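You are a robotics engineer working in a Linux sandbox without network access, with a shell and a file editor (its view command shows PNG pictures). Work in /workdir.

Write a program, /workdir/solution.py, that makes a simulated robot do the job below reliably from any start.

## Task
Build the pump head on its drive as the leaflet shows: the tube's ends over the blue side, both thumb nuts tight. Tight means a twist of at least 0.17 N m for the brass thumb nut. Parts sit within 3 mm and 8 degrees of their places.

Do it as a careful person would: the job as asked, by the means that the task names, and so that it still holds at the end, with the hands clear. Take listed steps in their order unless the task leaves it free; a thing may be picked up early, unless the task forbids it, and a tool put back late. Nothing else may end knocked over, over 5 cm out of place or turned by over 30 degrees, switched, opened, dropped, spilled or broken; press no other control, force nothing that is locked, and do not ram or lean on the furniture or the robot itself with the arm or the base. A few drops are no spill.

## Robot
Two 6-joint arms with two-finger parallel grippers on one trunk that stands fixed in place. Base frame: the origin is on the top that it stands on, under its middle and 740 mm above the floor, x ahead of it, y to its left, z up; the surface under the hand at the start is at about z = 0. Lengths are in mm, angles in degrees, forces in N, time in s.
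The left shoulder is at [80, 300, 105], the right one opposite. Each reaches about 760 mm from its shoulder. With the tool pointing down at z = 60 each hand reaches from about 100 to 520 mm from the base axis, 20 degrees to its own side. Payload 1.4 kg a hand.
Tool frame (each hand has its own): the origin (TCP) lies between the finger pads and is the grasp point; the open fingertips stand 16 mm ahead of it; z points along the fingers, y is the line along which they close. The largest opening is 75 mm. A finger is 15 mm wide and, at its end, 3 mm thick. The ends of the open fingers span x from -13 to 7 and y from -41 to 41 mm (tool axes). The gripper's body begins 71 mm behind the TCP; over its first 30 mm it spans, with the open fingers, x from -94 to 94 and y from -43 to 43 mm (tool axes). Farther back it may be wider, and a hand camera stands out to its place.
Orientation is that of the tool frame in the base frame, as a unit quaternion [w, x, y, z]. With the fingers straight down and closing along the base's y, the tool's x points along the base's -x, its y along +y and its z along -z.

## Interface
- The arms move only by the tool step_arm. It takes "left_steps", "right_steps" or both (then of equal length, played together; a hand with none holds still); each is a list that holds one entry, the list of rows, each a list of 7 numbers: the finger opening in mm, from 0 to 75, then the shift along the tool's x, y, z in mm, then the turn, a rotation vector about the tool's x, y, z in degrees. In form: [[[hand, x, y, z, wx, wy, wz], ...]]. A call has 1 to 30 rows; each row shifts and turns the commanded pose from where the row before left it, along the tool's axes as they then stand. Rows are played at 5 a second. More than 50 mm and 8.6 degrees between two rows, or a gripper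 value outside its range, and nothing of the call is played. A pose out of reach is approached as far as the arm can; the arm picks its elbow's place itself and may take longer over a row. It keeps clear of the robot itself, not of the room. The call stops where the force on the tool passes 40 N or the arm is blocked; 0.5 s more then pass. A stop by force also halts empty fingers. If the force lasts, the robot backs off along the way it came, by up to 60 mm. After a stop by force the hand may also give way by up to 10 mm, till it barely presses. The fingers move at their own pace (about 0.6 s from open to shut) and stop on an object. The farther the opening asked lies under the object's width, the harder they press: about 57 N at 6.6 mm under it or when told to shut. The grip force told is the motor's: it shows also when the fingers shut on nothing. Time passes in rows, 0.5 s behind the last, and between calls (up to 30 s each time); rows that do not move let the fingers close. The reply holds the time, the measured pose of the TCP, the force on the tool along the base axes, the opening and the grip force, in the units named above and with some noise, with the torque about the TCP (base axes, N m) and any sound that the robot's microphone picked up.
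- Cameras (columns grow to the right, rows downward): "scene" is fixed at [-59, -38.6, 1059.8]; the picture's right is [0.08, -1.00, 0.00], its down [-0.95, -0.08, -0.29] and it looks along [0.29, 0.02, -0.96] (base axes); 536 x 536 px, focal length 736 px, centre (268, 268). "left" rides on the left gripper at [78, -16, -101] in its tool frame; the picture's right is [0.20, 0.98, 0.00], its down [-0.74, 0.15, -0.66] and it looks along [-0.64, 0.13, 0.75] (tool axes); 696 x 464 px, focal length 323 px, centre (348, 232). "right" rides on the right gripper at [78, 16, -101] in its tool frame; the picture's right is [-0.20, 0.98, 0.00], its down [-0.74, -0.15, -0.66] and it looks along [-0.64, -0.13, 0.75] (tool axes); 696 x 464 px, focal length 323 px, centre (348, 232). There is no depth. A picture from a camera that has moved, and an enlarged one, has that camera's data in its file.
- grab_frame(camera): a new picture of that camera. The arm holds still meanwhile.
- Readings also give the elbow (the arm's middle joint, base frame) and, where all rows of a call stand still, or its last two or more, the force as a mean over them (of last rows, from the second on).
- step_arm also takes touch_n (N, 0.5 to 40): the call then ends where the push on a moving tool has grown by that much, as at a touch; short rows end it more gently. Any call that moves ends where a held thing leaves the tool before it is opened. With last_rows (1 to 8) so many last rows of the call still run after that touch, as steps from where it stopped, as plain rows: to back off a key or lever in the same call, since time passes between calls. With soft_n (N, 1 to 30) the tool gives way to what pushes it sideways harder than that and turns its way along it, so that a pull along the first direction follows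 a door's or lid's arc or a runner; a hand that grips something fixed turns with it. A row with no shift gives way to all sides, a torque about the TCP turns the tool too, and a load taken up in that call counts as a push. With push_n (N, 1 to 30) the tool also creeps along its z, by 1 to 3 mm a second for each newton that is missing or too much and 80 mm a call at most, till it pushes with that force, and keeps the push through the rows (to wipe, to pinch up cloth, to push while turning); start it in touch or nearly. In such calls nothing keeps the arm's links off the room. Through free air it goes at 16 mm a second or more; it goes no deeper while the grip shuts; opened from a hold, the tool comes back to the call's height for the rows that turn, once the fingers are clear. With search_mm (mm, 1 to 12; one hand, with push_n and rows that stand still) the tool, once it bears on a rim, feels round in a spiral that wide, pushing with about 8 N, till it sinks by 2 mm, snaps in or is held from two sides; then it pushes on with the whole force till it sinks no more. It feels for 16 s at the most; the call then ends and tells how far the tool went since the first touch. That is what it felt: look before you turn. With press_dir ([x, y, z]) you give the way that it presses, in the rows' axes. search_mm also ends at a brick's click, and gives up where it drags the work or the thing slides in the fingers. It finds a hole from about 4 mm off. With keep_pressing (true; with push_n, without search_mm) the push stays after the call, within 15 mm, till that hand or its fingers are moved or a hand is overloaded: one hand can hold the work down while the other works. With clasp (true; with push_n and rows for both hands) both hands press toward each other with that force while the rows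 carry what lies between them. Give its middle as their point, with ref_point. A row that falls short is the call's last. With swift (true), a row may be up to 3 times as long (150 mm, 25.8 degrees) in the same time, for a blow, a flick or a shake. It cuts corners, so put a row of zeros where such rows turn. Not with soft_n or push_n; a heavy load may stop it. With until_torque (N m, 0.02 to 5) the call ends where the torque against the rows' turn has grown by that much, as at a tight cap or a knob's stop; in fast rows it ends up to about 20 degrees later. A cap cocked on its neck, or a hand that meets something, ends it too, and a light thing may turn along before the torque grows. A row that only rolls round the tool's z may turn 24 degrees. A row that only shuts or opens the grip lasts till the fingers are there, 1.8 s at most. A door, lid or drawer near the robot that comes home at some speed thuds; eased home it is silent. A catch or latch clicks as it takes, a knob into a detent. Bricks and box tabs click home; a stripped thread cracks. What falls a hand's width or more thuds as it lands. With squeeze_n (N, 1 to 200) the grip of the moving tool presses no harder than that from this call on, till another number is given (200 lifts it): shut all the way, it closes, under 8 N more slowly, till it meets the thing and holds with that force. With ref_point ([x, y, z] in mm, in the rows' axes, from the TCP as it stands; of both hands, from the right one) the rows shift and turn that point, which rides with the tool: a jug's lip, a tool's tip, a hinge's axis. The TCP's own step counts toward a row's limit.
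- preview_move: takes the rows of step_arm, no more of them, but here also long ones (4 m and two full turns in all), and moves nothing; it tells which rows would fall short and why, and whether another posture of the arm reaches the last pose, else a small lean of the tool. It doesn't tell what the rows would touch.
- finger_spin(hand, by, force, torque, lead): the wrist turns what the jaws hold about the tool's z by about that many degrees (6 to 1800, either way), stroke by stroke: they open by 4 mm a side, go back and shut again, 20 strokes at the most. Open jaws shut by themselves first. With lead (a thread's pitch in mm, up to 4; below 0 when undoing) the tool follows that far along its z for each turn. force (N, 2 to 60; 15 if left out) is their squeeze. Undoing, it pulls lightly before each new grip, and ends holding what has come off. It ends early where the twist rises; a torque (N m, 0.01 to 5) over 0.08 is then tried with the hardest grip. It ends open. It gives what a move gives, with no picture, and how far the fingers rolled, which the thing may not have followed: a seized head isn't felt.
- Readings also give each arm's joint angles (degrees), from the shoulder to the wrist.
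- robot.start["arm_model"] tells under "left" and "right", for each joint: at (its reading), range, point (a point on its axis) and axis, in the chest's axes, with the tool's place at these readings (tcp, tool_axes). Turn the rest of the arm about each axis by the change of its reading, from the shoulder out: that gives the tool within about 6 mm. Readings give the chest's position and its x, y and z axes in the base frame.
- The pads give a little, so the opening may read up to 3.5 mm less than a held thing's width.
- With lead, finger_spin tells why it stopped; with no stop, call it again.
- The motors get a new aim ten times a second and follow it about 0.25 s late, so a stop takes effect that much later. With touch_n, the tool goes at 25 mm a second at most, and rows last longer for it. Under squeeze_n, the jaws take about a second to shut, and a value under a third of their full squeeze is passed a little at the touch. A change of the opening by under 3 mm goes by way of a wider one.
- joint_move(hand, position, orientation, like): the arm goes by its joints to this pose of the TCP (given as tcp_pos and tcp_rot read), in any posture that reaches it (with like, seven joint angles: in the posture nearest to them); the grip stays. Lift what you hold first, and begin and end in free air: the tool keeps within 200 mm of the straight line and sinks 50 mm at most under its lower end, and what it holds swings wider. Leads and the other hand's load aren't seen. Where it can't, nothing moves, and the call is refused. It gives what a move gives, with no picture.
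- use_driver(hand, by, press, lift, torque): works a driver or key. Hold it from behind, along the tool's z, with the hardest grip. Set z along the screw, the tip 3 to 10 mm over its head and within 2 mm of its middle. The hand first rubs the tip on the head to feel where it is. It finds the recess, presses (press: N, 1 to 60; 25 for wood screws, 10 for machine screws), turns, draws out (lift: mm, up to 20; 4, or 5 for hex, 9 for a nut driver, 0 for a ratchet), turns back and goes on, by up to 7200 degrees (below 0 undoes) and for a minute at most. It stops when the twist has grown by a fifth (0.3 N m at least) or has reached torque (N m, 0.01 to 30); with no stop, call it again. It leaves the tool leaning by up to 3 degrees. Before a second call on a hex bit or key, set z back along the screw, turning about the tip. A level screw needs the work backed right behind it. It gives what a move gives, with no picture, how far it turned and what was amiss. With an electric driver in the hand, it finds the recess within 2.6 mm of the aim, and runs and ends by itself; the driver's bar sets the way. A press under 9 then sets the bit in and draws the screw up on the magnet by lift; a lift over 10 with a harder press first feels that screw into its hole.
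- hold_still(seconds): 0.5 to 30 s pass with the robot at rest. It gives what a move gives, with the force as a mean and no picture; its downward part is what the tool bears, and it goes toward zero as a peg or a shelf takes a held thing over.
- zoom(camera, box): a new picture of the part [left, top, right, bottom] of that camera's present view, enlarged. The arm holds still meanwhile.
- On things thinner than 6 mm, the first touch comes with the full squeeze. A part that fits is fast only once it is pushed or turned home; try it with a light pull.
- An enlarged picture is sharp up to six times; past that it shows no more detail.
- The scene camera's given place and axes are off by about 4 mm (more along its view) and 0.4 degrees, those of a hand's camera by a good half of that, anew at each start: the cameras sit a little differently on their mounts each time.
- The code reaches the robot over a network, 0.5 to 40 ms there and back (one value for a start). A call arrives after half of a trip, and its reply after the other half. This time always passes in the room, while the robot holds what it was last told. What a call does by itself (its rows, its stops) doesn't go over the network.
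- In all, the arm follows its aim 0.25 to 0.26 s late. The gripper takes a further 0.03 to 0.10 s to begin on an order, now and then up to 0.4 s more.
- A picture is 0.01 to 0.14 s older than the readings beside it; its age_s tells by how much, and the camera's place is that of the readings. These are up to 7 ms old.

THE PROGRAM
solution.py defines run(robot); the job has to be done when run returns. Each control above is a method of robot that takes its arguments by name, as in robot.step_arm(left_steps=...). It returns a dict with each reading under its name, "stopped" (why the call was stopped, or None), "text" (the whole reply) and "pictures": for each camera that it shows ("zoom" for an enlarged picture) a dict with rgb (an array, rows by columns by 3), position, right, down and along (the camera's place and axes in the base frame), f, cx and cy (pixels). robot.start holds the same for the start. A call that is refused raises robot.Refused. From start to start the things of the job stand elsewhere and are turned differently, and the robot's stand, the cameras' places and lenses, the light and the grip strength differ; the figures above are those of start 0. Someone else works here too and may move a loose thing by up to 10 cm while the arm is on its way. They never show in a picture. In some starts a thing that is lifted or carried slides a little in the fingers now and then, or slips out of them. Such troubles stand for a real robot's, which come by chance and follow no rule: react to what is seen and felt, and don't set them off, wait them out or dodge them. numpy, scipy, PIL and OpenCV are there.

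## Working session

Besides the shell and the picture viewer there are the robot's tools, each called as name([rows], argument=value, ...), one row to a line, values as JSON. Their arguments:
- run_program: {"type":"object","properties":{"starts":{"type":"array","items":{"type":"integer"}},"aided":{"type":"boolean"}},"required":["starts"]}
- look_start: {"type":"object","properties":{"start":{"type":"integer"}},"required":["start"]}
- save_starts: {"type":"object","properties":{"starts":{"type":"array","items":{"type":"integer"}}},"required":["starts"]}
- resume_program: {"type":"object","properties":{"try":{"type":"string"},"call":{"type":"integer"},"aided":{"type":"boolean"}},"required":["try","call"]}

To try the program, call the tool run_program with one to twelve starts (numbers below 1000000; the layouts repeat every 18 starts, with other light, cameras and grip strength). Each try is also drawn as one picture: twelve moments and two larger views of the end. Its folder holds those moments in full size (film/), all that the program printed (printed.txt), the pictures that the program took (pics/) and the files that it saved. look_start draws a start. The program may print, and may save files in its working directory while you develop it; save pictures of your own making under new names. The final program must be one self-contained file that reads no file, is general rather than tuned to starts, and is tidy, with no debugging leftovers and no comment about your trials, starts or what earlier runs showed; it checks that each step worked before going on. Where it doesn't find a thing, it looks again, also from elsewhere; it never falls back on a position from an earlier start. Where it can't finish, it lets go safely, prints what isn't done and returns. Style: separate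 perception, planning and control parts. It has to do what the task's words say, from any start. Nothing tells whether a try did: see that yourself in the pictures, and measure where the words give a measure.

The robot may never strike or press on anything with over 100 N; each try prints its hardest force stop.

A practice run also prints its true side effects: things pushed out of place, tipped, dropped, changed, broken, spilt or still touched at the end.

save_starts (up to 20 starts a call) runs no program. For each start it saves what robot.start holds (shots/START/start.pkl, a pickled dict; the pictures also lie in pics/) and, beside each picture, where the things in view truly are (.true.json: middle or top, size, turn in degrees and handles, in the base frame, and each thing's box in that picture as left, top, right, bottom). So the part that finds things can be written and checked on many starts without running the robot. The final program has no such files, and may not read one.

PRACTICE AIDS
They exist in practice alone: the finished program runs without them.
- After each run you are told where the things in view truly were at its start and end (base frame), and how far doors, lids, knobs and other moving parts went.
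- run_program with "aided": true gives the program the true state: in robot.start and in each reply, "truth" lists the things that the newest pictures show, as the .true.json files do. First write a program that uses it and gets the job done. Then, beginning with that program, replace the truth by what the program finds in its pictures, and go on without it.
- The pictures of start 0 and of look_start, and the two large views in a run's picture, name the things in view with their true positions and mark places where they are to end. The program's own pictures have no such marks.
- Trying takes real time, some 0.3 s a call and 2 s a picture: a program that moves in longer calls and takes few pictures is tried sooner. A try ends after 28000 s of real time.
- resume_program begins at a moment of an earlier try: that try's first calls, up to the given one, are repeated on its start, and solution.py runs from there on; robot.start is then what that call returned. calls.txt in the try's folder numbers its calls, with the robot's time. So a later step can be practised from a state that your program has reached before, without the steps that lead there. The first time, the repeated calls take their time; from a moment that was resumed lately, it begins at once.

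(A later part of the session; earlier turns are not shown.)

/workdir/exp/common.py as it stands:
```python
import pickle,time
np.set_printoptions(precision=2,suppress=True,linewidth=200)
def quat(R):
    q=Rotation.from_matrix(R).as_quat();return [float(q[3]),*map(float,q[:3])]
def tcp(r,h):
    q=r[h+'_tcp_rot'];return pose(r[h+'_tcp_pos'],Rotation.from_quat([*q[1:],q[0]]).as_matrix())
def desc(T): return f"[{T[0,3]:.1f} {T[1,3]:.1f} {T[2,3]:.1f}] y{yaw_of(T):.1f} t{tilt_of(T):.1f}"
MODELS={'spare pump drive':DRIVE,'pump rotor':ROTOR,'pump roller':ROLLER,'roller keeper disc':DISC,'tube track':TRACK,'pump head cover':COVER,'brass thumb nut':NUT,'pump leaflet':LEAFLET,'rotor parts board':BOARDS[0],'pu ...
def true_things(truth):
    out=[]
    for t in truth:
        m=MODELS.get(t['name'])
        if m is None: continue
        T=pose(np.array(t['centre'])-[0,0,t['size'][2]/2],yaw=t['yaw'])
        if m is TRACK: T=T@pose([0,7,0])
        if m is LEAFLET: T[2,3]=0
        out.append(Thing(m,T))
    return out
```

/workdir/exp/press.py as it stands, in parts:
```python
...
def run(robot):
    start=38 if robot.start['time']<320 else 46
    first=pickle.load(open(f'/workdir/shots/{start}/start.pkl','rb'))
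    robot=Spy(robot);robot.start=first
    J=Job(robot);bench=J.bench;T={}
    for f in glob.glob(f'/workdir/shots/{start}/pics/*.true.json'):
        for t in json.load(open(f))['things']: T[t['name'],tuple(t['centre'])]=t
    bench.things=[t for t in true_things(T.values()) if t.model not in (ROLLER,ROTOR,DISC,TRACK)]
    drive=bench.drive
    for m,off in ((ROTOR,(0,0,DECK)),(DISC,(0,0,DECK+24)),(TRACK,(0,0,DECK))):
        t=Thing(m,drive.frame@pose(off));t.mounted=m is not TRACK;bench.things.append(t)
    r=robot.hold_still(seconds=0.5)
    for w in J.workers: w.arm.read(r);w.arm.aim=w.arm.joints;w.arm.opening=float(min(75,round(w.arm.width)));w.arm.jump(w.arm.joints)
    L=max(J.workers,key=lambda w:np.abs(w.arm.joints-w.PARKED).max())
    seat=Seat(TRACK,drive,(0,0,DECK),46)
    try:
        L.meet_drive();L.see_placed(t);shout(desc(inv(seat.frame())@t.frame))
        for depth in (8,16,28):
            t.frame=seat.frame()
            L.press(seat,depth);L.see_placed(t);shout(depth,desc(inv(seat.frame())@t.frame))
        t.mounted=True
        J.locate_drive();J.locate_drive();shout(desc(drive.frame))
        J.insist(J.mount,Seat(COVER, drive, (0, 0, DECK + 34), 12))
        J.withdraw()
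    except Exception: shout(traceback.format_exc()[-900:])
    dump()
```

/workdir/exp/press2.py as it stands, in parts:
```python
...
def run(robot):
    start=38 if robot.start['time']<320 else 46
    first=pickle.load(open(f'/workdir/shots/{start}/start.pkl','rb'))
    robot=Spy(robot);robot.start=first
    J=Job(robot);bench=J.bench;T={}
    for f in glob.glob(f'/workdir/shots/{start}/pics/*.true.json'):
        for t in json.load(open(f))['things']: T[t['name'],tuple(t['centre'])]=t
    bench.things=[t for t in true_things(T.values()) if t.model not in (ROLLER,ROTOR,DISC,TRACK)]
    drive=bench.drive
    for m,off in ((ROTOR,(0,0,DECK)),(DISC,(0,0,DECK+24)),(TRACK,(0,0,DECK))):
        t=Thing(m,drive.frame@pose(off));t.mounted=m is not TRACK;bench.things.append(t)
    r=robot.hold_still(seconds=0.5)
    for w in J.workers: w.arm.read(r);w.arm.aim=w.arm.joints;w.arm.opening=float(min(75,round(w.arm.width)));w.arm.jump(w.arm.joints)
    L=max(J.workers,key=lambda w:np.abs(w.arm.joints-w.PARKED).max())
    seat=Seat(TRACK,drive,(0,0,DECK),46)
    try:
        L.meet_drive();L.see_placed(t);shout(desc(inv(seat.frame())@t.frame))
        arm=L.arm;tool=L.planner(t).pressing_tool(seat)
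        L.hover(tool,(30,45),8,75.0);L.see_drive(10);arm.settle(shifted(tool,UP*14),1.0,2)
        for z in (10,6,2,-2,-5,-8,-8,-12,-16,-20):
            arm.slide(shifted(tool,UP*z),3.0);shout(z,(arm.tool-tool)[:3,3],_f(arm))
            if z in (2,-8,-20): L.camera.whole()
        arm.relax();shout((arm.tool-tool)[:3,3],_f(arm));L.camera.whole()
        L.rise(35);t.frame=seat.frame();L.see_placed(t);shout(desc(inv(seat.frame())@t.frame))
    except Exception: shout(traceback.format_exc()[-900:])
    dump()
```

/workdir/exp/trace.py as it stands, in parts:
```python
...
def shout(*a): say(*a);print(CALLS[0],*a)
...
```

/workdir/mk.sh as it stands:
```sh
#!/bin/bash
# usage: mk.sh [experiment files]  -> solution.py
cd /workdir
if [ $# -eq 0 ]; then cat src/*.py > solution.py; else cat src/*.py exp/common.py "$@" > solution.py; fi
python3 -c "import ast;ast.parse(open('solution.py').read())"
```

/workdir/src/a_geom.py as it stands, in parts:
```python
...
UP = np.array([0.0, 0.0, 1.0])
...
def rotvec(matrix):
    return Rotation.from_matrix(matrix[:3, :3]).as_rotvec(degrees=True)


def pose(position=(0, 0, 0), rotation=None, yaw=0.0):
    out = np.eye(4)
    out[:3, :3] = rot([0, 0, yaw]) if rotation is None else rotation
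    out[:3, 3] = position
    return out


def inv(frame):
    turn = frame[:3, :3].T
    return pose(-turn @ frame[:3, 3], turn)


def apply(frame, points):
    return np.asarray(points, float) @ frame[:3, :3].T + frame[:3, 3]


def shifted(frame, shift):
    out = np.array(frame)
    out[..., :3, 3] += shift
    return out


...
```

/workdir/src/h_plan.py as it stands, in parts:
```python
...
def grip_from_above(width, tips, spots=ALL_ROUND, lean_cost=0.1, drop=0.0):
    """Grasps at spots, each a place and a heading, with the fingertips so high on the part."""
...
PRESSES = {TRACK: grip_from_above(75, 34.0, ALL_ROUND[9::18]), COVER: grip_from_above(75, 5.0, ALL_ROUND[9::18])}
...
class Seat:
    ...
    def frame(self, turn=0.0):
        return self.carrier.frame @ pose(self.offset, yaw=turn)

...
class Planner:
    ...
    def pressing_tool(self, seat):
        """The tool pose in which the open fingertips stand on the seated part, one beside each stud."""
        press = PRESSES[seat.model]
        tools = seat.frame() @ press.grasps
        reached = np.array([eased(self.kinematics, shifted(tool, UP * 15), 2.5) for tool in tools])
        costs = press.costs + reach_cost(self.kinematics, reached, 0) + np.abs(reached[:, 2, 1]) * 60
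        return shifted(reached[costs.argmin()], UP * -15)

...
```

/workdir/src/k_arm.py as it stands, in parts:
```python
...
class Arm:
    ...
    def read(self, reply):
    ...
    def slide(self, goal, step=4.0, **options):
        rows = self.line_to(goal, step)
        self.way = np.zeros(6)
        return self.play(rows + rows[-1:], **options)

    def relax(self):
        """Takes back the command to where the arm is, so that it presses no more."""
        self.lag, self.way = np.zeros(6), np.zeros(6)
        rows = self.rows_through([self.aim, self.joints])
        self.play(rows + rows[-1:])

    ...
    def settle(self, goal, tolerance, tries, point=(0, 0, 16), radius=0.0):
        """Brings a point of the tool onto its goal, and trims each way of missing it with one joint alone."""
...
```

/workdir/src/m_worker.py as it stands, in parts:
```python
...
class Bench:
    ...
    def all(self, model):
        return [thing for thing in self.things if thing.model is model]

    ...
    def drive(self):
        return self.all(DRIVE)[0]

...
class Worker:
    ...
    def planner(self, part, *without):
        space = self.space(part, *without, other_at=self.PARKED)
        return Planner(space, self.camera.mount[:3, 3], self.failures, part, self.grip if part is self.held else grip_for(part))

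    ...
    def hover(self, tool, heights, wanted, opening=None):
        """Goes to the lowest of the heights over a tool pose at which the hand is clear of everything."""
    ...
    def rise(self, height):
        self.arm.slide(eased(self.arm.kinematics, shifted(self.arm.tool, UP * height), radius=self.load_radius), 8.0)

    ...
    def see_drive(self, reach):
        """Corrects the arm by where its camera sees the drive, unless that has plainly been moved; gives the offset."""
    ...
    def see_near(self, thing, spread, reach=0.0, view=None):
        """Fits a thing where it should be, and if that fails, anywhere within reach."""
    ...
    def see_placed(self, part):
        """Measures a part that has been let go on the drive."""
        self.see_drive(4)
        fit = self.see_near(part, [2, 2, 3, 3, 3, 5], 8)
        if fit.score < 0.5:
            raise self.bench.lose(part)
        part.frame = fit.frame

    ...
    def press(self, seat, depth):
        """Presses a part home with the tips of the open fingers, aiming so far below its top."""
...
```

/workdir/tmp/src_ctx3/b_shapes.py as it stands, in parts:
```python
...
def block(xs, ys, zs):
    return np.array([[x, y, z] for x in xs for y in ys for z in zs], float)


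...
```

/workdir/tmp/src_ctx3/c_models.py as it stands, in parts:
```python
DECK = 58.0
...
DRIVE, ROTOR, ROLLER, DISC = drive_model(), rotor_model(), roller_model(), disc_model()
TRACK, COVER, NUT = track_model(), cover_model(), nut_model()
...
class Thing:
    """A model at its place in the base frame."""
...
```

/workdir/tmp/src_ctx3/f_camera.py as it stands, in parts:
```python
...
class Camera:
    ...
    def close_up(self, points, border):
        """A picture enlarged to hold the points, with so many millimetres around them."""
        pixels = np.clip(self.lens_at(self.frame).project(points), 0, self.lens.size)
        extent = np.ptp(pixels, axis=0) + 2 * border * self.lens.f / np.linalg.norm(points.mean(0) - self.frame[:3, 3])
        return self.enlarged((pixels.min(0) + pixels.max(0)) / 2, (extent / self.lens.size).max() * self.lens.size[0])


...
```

View /workdir/tmp/a.png

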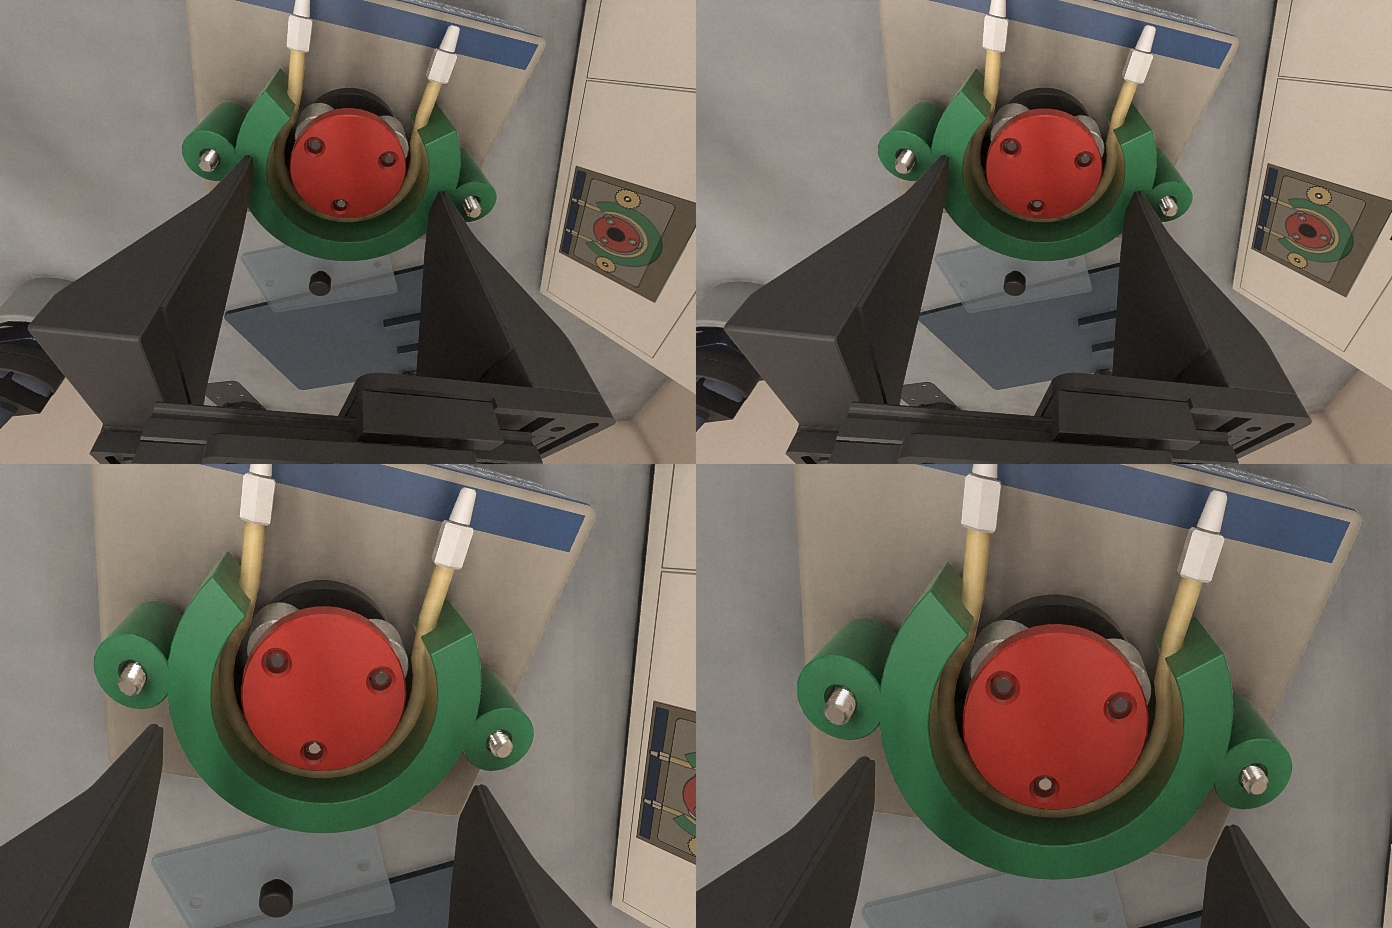

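```bash
cd /workdir; for r in 020_start0 021_start{38,39,40,43,45,46,47,49,50}; do echo -n "$r "; grep -E "see_mounted -> (rotor|roller|disc|track)" runs/$r/trace.txt | sed 's/.*-> //; s/  */ /g' | tr '\n' '|'; echo;  done; for r in 021_start{38,40,45,46,47,49,50}; do echo -n "$r "; grep -B12 "see_mounted -> track" runs/$r/trace.txt | grep see_work | tail -1 | cut -c1-90; done
```

```text
020_start0 rotor[-0.7 0.4 57.3] y120.7 t0.3|roller[-16.1 -10.1 66.4] y75.6 t0.6|roller[15.5 -9.4 65.9] y-88.4 t0.5|roller[0.3 17.5 65.9] y150.3 t0.5|disc[0.3 -0.8 81.6] y0.2 t0.6|track[-0.4 -0.3 58.4] y0.0 t0.3|
021_start38 rotor[-0.4 0.2 57.8] y120.1 t0.2|roller[-15.4 -8.6 66.2] y164.9 t0.2|roller[15.1 -8.5 66.5] y179.7 t0.3|roller[-0.5 18.6 66.0] y90.2 t0.4|disc[-0.4 0.7 81.8] y-119.8 t0.2|track[-0.3 -0.3 58.5] y-0.3 t0.3|
021_start39 
021_start40 rotor[0.5 0.2 57.5] y120.3 t0.1|roller[-14.7 -9.0 66.2] y75.4 t0.5|roller[16.5 -8.8 66.5] y179.8 t0.3|roller[0.3 17.8 66.0] y89.2 t0.5|disc[0.2 -0.4 81.7] y-120.0 t0.0|track[0.3 0.1 58.5] y0.1 t0.4|
021_start43 rotor[-0.0 -0.8 57.6] y-0.0 t0.1|roller[0.3 18.3 66.0] y104.9 t0.7|roller[-15.9 -8.6 66.2] y74.6 t0.2|roller[15.9 -8.3 66.2] y14.9 t0.8|disc[0.4 0.5 81.5] y120.8 t0.1|track[-0.3 -0.3 58.2] y0.1 t0.2|
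021_start45 rotor[0.5 -0.1 57.7] y-119.9 t0.1|roller[15.8 -8.7 66.3] y105.3 t0.2|roller[0.1 18.1 66.1] y105.0 t0.5|roller[-14.7 -9.2 66.5] y-134.7 t0.3|disc[0.4 0.6 81.5] y121.3 t0.1|track[-0.0 0.4 57.9] y0.1 t0.5|
021_start46 rotor[0.3 -0.0 57.1] y119.8 t0.1|roller[-16.7 -9.2 62.3] y165.0 t1.9|roller[16.0 -8.5 66.3] y-45.0 t0.3|roller[0.7 18.2 66.2] y74.7 t0.7|disc[1.0 0.2 81.8] y-120.1 t0.1|track[-0.1 0.0 58.1] y0.2 t0.3|
021_start47 rotor[0.6 -0.4 57.7] y120.0 t0.1|roller[-15.1 -10.3 66.3] y-118.8 t0.3|roller[15.1 -8.1 66.5] y17.7 t0.2|roller[-1.3 17.8 66.1] y92.5 t0.2|disc[-0.1 0.6 81.5] y122.4 t0.2|track[0.2 -0.1 58.0] y0.7 t0.4|
021_start49 rotor[-0.1 -0.9 57.5] y0.1 t0.3|roller[0.2 18.2 66.2] y103.8 t0.1|roller[-16.1 -8.9 66.6] y-119.6 t0.2|roller[14.6 -8.4 66.4] y15.7 t0.3|disc[-0.1 -0.6 81.8] y-119.1 t0.2|track[0.6 -0.8 58.7] y-0.6 t0.7|
021_start50 rotor[0.7 0.2 57.8] y-120.2 t0.2|roller[15.9 -9.8 66.4] y179.6 t0.5|roller[-1.1 17.2 66.0] y104.8 t0.4|roller[-14.5 -9.7 66.4] y-133.3 t0.2|disc[0.1 -0.1 81.7] y-118.7 t0.2|track[0.7 -0.6 59.0] y0.4 t0.8|
021_start38  241   297s       l see_work -> [-0.1 -0.0 37.3] y-0.4 t1.8 lag [-0.21  0.36 -0.   -0.63  
021_start40  226   294s       r see_work -> [-0.1 -0.2 38.8] y0.0 t2.2 lag [-0.02  0.34 -0.1  -0.27 -0
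021_start45  236   306s       r see_work -> [0.2 1.4 35.5] y-0.4 t3.4 lag [ 0.1   0.64 -0.38 -0.41  0.
021_start46  453   562s       l see_work -> [-0.8 -0.1 39.0] y0.0 t1.2 lag [ 0.16  1.25 -1.97  0.69 -0
021_start47  348   401s       r see_work -> [-0.3 0.3 35.6] y-0.0 t3.8 lag [-0.03  0.47 -0.54 -0.1  -0
021_start49  277   318s       l see_work -> [-0.3 -0.1 36.9] y0.1 t3.1 lag [ 0.09  0.25  0.29 -0.24  0
021_start50  359   434s       r see_work -> [-0.7 0.2 34.4] y-0.1 t3.7 lag [ 0.29  0.12 -0.57  0.17 -0
```

```bash
cd /workdir; python3 - <<'E'
s=open('/workdir/exp/press.py').read()
i=s.index("        for depth in");j=s.index("    except Exception")
open('/workdir/exp/press2.py','w').write(s[:i]+'''        arm=L.arm;tool=L.planner(t).pressing_tool(seat);R=drive.frame[:3,:3]
        rot_=bench.all(DISC)[0]
        def disc():
            f=max(L.see_near(Thing(DISC,drive.frame@pose([0,0,DECK+24],yaw=y)),[2,2,2,2,2,5],0) for y in (0,));shout('disc',round(f.score,2),desc(inv(drive.frame)@f.frame),rotvec(inv(drive.frame)@f.frame))
        L.hover(tool,(30,45),8,75.0);L.see_drive(10);L.see_drive(4);disc()
        L.camera.close_up(apply(drive.frame,block((-30,30),(10,35),(70,90))),3)
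        arm.settle(shifted(tool,UP*14),1.0,2)
        for d in ((0,0,2),(0,-4,2),(0,-8,2),(0,0,2),(4,0,2),(8,0,2),(0,0,2),(-4,0,2),(-8,0,2),(0,0,2),(0,4,2),(0,8,2),(0,0,2)):
            arm.slide(shifted(tool,R@d),3.0);shout(d,R.T@(arm.tool-tool)[:3,3],R.T@arm.reply['left_wrist_force'])
        arm.relax()
        L.rise(35);t.frame=seat.frame();L.see_placed(t);shout(desc(inv(seat.frame())@t.frame));disc()
'''+s[j:])
E
./mk.sh exp/trace.py exp/press2.py
```

```text
(no output)
```

resume_program(try="021_start38", call=244)

```text
start 38: the program ran to its end; ended at 335 s after 33 calls; force stops 0; side effects: none; picture: runs/027_start38/film.png
truly, at the start (base frame, mm): spare pump drive middle [343.0, 147.0, 53.0], turned 155.0 degrees; pump rotor middle [171.0, 398.0, 16.0], turned -36.0 degrees; pump roller middle [414.0, 316.0, 8.0], turned 89.0 degrees; pump roller middle [396.0, 269.0, 8.0], turned 172.0 degrees; pump roller middle [173.0, 191.0, 8.0], turned 171.0 degrees; roller keeper disc middle [317.0, 319.0, 18.0], turned -110.0 degrees; tube track middle [-11.0, -119.0, 17.0], turned -71.0 degrees; pump head cover middle [282.0, -1.0, 15.0], turned 2.0 degrees; brass thumb nut middle [325.0, -282.0, 8.0], turned -90.0 degrees; brass thumb nut middle [339.0, -223.0, 14.0], turned 31.0 degrees; rotor parts board middle [285.0, 367.0, 8.0], turned -90.0 degrees; pump housing board middle [290.0, -129.0, 8.0], turned -83.0 degrees; pump leaflet middle [574.0, 135.0, 133.0], turned -87.0 degrees; yellow spill cloth middle [476.0, 584.0, 21.0], its own corners [[498.0, 619.0, 3.0], [463.0, 688.0, 14.0], [392.0, 554.0, 3.0], [527.0, 462.0, 3.0]], 36% lying open
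truly, at the end (base frame, mm): spare pump drive middle [343.0, 147.0, 53.0], turned 155.0 degrees; pump rotor middle [343.0, 147.0, 74.0], turned 156.0 degrees; pump roller middle [333.0, 161.0, 74.0], turned 148.0 degrees; pump roller middle [361.0, 149.0, 74.0], turned 174.0 degrees; roller keeper disc middle [343.0, 147.0, 86.0], turned -84.0 degrees; tube track middle [346.0, 154.0, 75.0], turned 155.0 degrees; pump head cover middle [282.0, -1.0, 15.0], turned 2.0 degrees; brass thumb nut middle [325.0, -282.0, 8.0], turned -90.0 degrees; brass thumb nut middle [339.0, -223.0, 14.0], turned 31.0 degrees; pump leaflet middle [574.0, 135.0, 133.0], turned -87.0 degrees; rotor parts board middle [285.0, 367.0, 8.0], turned -90.0 degrees; pump housing board middle [290.0, -129.0, 8.0], turned -83.0 degrees
9 [0.2 0.7 7.2] y0.4 t2.4
13 disc 0.94 [-0.4 0.6 81.5] y-0.1 t0.2 [ 0.13 -0.1  -0.06]
16 (0, 0, 2) [1.14 0.33 8.35] [-0.96  0.88  8.2 ]
17 (0, -4, 2) [ 0.99 -0.97  8.14] [-0.27  1.53  7.8 ]
18 (0, -8, 2) [ 1.24 -1.9   8.07] [-1.99  4.04  8.7 ]
19 (0, 0, 2) [1.4  0.3  8.19] [-1.02  0.3   7.8 ]
20 (4, 0, 2) [ 1.83 -0.38  8.42] [-3.37  1.08  8.9 ]
21 (8, 0, 2) [2.21 0.68 8.55] [-3.8  0.1  7.2]
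22 (0, 0, 2) [1.79 0.16 8.14] [ 3.44 -0.05  5.2 ]
23 (-4, 0, 2) [ 1.05 -0.39  8.04] [3.38 1.03 5.  ]
24 (-8, 0, 2) [ 0.22 -0.75  7.93] [ 3.2  -0.71  4.5 ]
25 (0, 0, 2) [ 0.91 -0.11  8.44] [-2.22  0.51  6.8 ]
26 (0, 4, 2) [1.05 1.43 8.2 ] [-1.03  0.07  7.3 ]
27 (0, 8, 2) [1.24 2.35 8.19] [-1.52  0.18  7.2 ]
28 (0, 0, 2) [1.06 0.16 8.2 ] [-1.13  1.24  8.  ]
32 [0.1 -0.5 0.3] y0.1 t0.7
33 disc 0.95 [-0.3 0.6 81.7] y0.6 t0.1 [ 0.02 -0.09  0.62]
33 cpu 2 sim 334.9
```

```bash
cd /workdir; python3 - <<'E'
s=open('/workdir/exp/press.py').read()
i=s.index("        for depth in");j=s.index("    except Exception")
open('/workdir/exp/press2.py','w').write(s[:i]+'''        arm=L.arm;R=drive.frame[:3,:3]
        PRESSES[TRACK]=grip_from_above(0,34.0,[((0,38.5),0),((0,38.5),180)])
        tool=L.planner(t).pressing_tool(seat)
        L.hover(tool,(30,45),8,0.0);L.see_drive(10);L.see_drive(4)
        arm.settle(shifted(tool,UP*16),1.0,2)
        for d in ((0,0,12),(0,0,9),(0,0,6),(0,0,2),(0,0,-2),(0,0,-6)):
            arm.slide(shifted(tool,R@d),3.0);shout(d,R.T@(arm.tool-tool)[:3,3],R.T@arm.reply['left_wrist_force'])
        arm.relax()
        L.rise(35);t.frame=seat.frame();L.see_placed(t);shout(desc(inv(seat.frame())@t.frame))
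'''+s[j:])
E
./mk.sh exp/trace.py exp/press2.py
```

```text
(no output)
```

resume_program(try="021_start38", call=244)

```text
start 38: the program ran to its end; ended at 324 s after 23 calls; force stops 0; side effects: none; picture: runs/028_start38/film.png
truly, at the start (base frame, mm): spare pump drive middle [343.0, 147.0, 53.0], turned 155.0 degrees; pump rotor middle [171.0, 398.0, 16.0], turned -36.0 degrees; pump roller middle [414.0, 316.0, 8.0], turned 89.0 degrees; pump roller middle [396.0, 269.0, 8.0], turned 172.0 degrees; pump roller middle [173.0, 191.0, 8.0], turned 171.0 degrees; roller keeper disc middle [317.0, 319.0, 18.0], turned -110.0 degrees; tube track middle [-11.0, -119.0, 17.0], turned -71.0 degrees; pump head cover middle [282.0, -1.0, 15.0], turned 2.0 degrees; brass thumb nut middle [325.0, -282.0, 8.0], turned -90.0 degrees; brass thumb nut middle [339.0, -223.0, 14.0], turned 31.0 degrees; rotor parts board middle [285.0, 367.0, 8.0], turned -90.0 degrees; pump housing board middle [290.0, -129.0, 8.0], turned -83.0 degrees; pump leaflet middle [574.0, 135.0, 133.0], turned -87.0 degrees; yellow spill cloth middle [476.0, 584.0, 21.0], its own corners [[498.0, 619.0, 3.0], [463.0, 688.0, 14.0], [392.0, 554.0, 3.0], [527.0, 462.0, 3.0]], 36% lying open
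truly, at the end (base frame, mm): spare pump drive middle [343.0, 147.0, 53.0], turned 155.0 degrees; pump rotor middle [343.0, 147.0, 74.0], turned 155.0 degrees; pump roller middle [336.0, 131.0, 74.0], turned -89.0 degrees; pump roller middle [333.0, 161.0, 74.0], turned 148.0 degrees; pump roller middle [361.0, 149.0, 74.0], turned 173.0 degrees; roller keeper disc middle [343.0, 147.0, 86.0], turned -85.0 degrees; tube track middle [346.0, 153.0, 75.0], turned 155.0 degrees; pump head cover middle [282.0, -1.0, 15.0], turned 2.0 degrees; brass thumb nut middle [325.0, -282.0, 8.0], turned -90.0 degrees; brass thumb nut middle [339.0, -223.0, 14.0], turned 31.0 degrees; pump leaflet middle [574.0, 135.0, 133.0], turned -87.0 degrees; pump housing board middle [290.0, -129.0, 8.0], turned -83.0 degrees; rotor parts board middle [285.0, 367.0, 8.0], turned -90.0 degrees
9 [0.3 0.7 7.2] y0.4 t2.4
14 (0, 0, 12) [ 0.51  0.2  12.1 ] [-0.36  0.05  0.6 ]
15 (0, 0, 9) [0.62 1.14 9.55] [-2.01  1.71  3.9 ]
16 (0, 0, 6) [0.57 1.23 9.25] [-2.78 -0.19  6.2 ]
17 (0, 0, 2) [0.59 1.15 9.07] [-3.   -0.19  7.8 ]
18 (0, 0, -2) [0.66 0.74 8.88] [-2.89  0.53  9.1 ]
19 (0, 0, -6) [0.78 0.92 8.58] [-3.13  0.09 12.  ]
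23 [0.4 -0.1 0.3] y-0.1 t0.4
23 cpu 2 sim 323.5
```

```bash
cd /workdir; python3 - <<'E'
s=open('/workdir/exp/press.py').read()
i=s.index("        for depth in");j=s.index("    except Exception")
open('/workdir/exp/press2.py','w').write(s[:i]+'''        arm=L.arm;tool=L.planner(t).pressing_tool(seat);R=drive.frame[:3,:3]
        def look(tag):
            L.see_drive(4);f=L.see_near(t,[2,2,3,3,3,5],8);t.frame=f.frame;x=inv(seat.frame())@f.frame
            g=inv(drive.frame)@L.see_near(Thing(DISC,drive.frame@pose([0,0,DECK+24])),[2,2,2,2,2,5],0).frame
            shout(tag,'tool',R.T@(arm.tool-tool)[:3,3],'Fz',arm.reply['left_wrist_force'][2],'track',x[:3,3],rotvec(x),'disc',g[:3,3],rotvec(g))
        L.hover(tool,(30,45),8,75.0);L.see_drive(10)
        arm.settle(shifted(tool,UP*16),1.0,2);look('before')
        for z in (7,2,-6,2,7,10,13,16,22):
            arm.slide(shifted(tool,UP*z),3.0);look(z)
'''+s[j:])
E
./mk.sh exp/trace.py exp/press2.py
```

```text
(no output)
```

resume_program(try="021_start38", call=244)

```text
start 38: the program ran to its end; ended at 331 s after 53 calls; force stops 0; side effects: none; picture: runs/029_start38/film.png
truly, at the start (base frame, mm): spare pump drive middle [343.0, 147.0, 53.0], turned 155.0 degrees; pump rotor middle [171.0, 398.0, 16.0], turned -36.0 degrees; pump roller middle [414.0, 316.0, 8.0], turned 89.0 degrees; pump roller middle [396.0, 269.0, 8.0], turned 172.0 degrees; pump roller middle [173.0, 191.0, 8.0], turned 171.0 degrees; roller keeper disc middle [317.0, 319.0, 18.0], turned -110.0 degrees; tube track middle [-11.0, -119.0, 17.0], turned -71.0 degrees; pump head cover middle [282.0, -1.0, 15.0], turned 2.0 degrees; brass thumb nut middle [325.0, -282.0, 8.0], turned -90.0 degrees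; brass thumb nut middle [339.0, -223.0, 14.0], turned 31.0 degrees; rotor parts board middle [285.0, 367.0, 8.0], turned -90.0 degrees; pump housing board middle [290.0, -129.0, 8.0], turned -83.0 degrees; pump leaflet middle [574.0, 135.0, 133.0], turned -87.0 degrees; yellow spill cloth middle [476.0, 584.0, 21.0], its own corners [[498.0, 619.0, 3.0], [463.0, 688.0, 14.0], [392.0, 554.0, 3.0], [527.0, 462.0, 3.0]], 36% lying open
truly, at the end (base frame, mm): spare pump drive middle [343.0, 147.0, 53.0], turned 155.0 degrees; pump rotor middle [343.0, 147.0, 74.0], turned 156.0 degrees; pump roller middle [333.0, 161.0, 74.0], turned 148.0 degrees; pump roller middle [361.0, 149.0, 74.0], turned 173.0 degrees; roller keeper disc middle [343.0, 147.0, 86.0], turned -84.0 degrees; tube track middle [346.0, 153.0, 75.0], turned 155.0 degrees; pump head cover middle [282.0, -1.0, 15.0], turned 2.0 degrees; brass thumb nut middle [325.0, -282.0, 8.0], turned -90.0 degrees; brass thumb nut middle [339.0, -223.0, 14.0], turned 31.0 degrees; pump leaflet middle [574.0, 135.0, 133.0], turned -87.0 degrees; rotor parts board middle [285.0, 367.0, 8.0], turned -90.0 degrees; pump housing board middle [290.0, -129.0, 8.0], turned -83.0 degrees
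9 [0.7 0.6 7.7] y0.4 t2.4
17 before tool [ 0.94  0.55 16.91] Fz 1.1 track [0.42 0.13 7.55] [ 2.75 -1.04 -0.05] disc [-0.32  0.61 81.53] [ 0.03  0.01 -0.03]
21 7 tool [-0.29  0.86  8.68] Fz 5.8 track [0.37 0.17 7.9 ] [ 3.08 -0.58 -0.06] disc [-0.23  0.77 81.73] [0.25 0.07 0.06]
25 2 tool [-0.27  1.03  8.55] Fz 7.8 track [0.27 0.13 7.97] [ 2.79 -0.31 -0.05] disc [-0.23  0.82 81.83] [0.52 0.05 0.14]
29 -6 tool [-0.01  1.01  8.44] Fz 12.5 track [0.16 0.1  7.92] [ 2.77  0.07 -0.04] disc [-0.21  0.79 82.08] [ 0.71 -0.16  0.18]
33 2 tool [0.29 1.02 8.37] Fz 5.6 track [0.07 0.13 7.81] [ 2.81  0.51 -0.06] disc [-0.12  0.83 82.17] [1.01 0.05 0.28]
37 7 tool [0.28 0.86 8.63] Fz 2.7 track [0.05 0.16 7.97] [ 3.03  0.53 -0.08] disc [-0.14  0.77 82.43] [1.47 0.07 0.34]
41 10 tool [0.41 0.92 8.15] Fz 0.4 track [ 0.12  0.01 -0.19] [ 0.69  0.02 -0.  ] disc [-0.35  0.53 81.49] [0.07 0.   0.67]
45 13 tool [0.87 0.76 8.92] Fz -0.8 track [ 0.1   0.02 -0.12] [ 0.7  -0.05 -0.01] disc [-0.39  0.53 81.56] [ 0.07 -0.09  0.66]
49 16 tool [ 1.73  0.47 10.81] Fz -1.2 track [ 0.09 -0.04 -0.05] [0.73 0.02 0.02] disc [-0.37  0.48 81.57] [ 0.16 -0.05  0.66]
53 22 tool [ 0.8   0.71 17.68] Fz -0.5 track [ 0.06 -0.03 -0.05] [ 0.68 -0.05 -0.01] disc [-0.39  0.5  81.54] [ 0.02 -0.12  0.64]
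53 cpu 3 sim 331.3
```

```bash
cd /workdir; ls; wc -l src/*; cat mk.sh
```

```text
exp
mk.sh
pics
runs
shots
solution.py
src
start0
tmp
   143 src/a_geom.py
   168 src/b_shapes.py
   169 src/c_models.py
   244 src/d_fit.py
   168 src/e_find.py
    88 src/f_camera.py
   139 src/g_space.py
   257 src/h_plan.py
   166 src/k_arm.py
   427 src/m_worker.py
   223 src/z_job.py
  2192 total
#!/bin/bash
# usage: mk.sh [experiment files]  -> solution.py
cd /workdir
if [ $# -eq 0 ]; then cat src/*.py > solution.py; else cat src/*.py exp/common.py "$@" > solution.py; fi
python3 -c "import ast;ast.parse(open('solution.py').read())"
```

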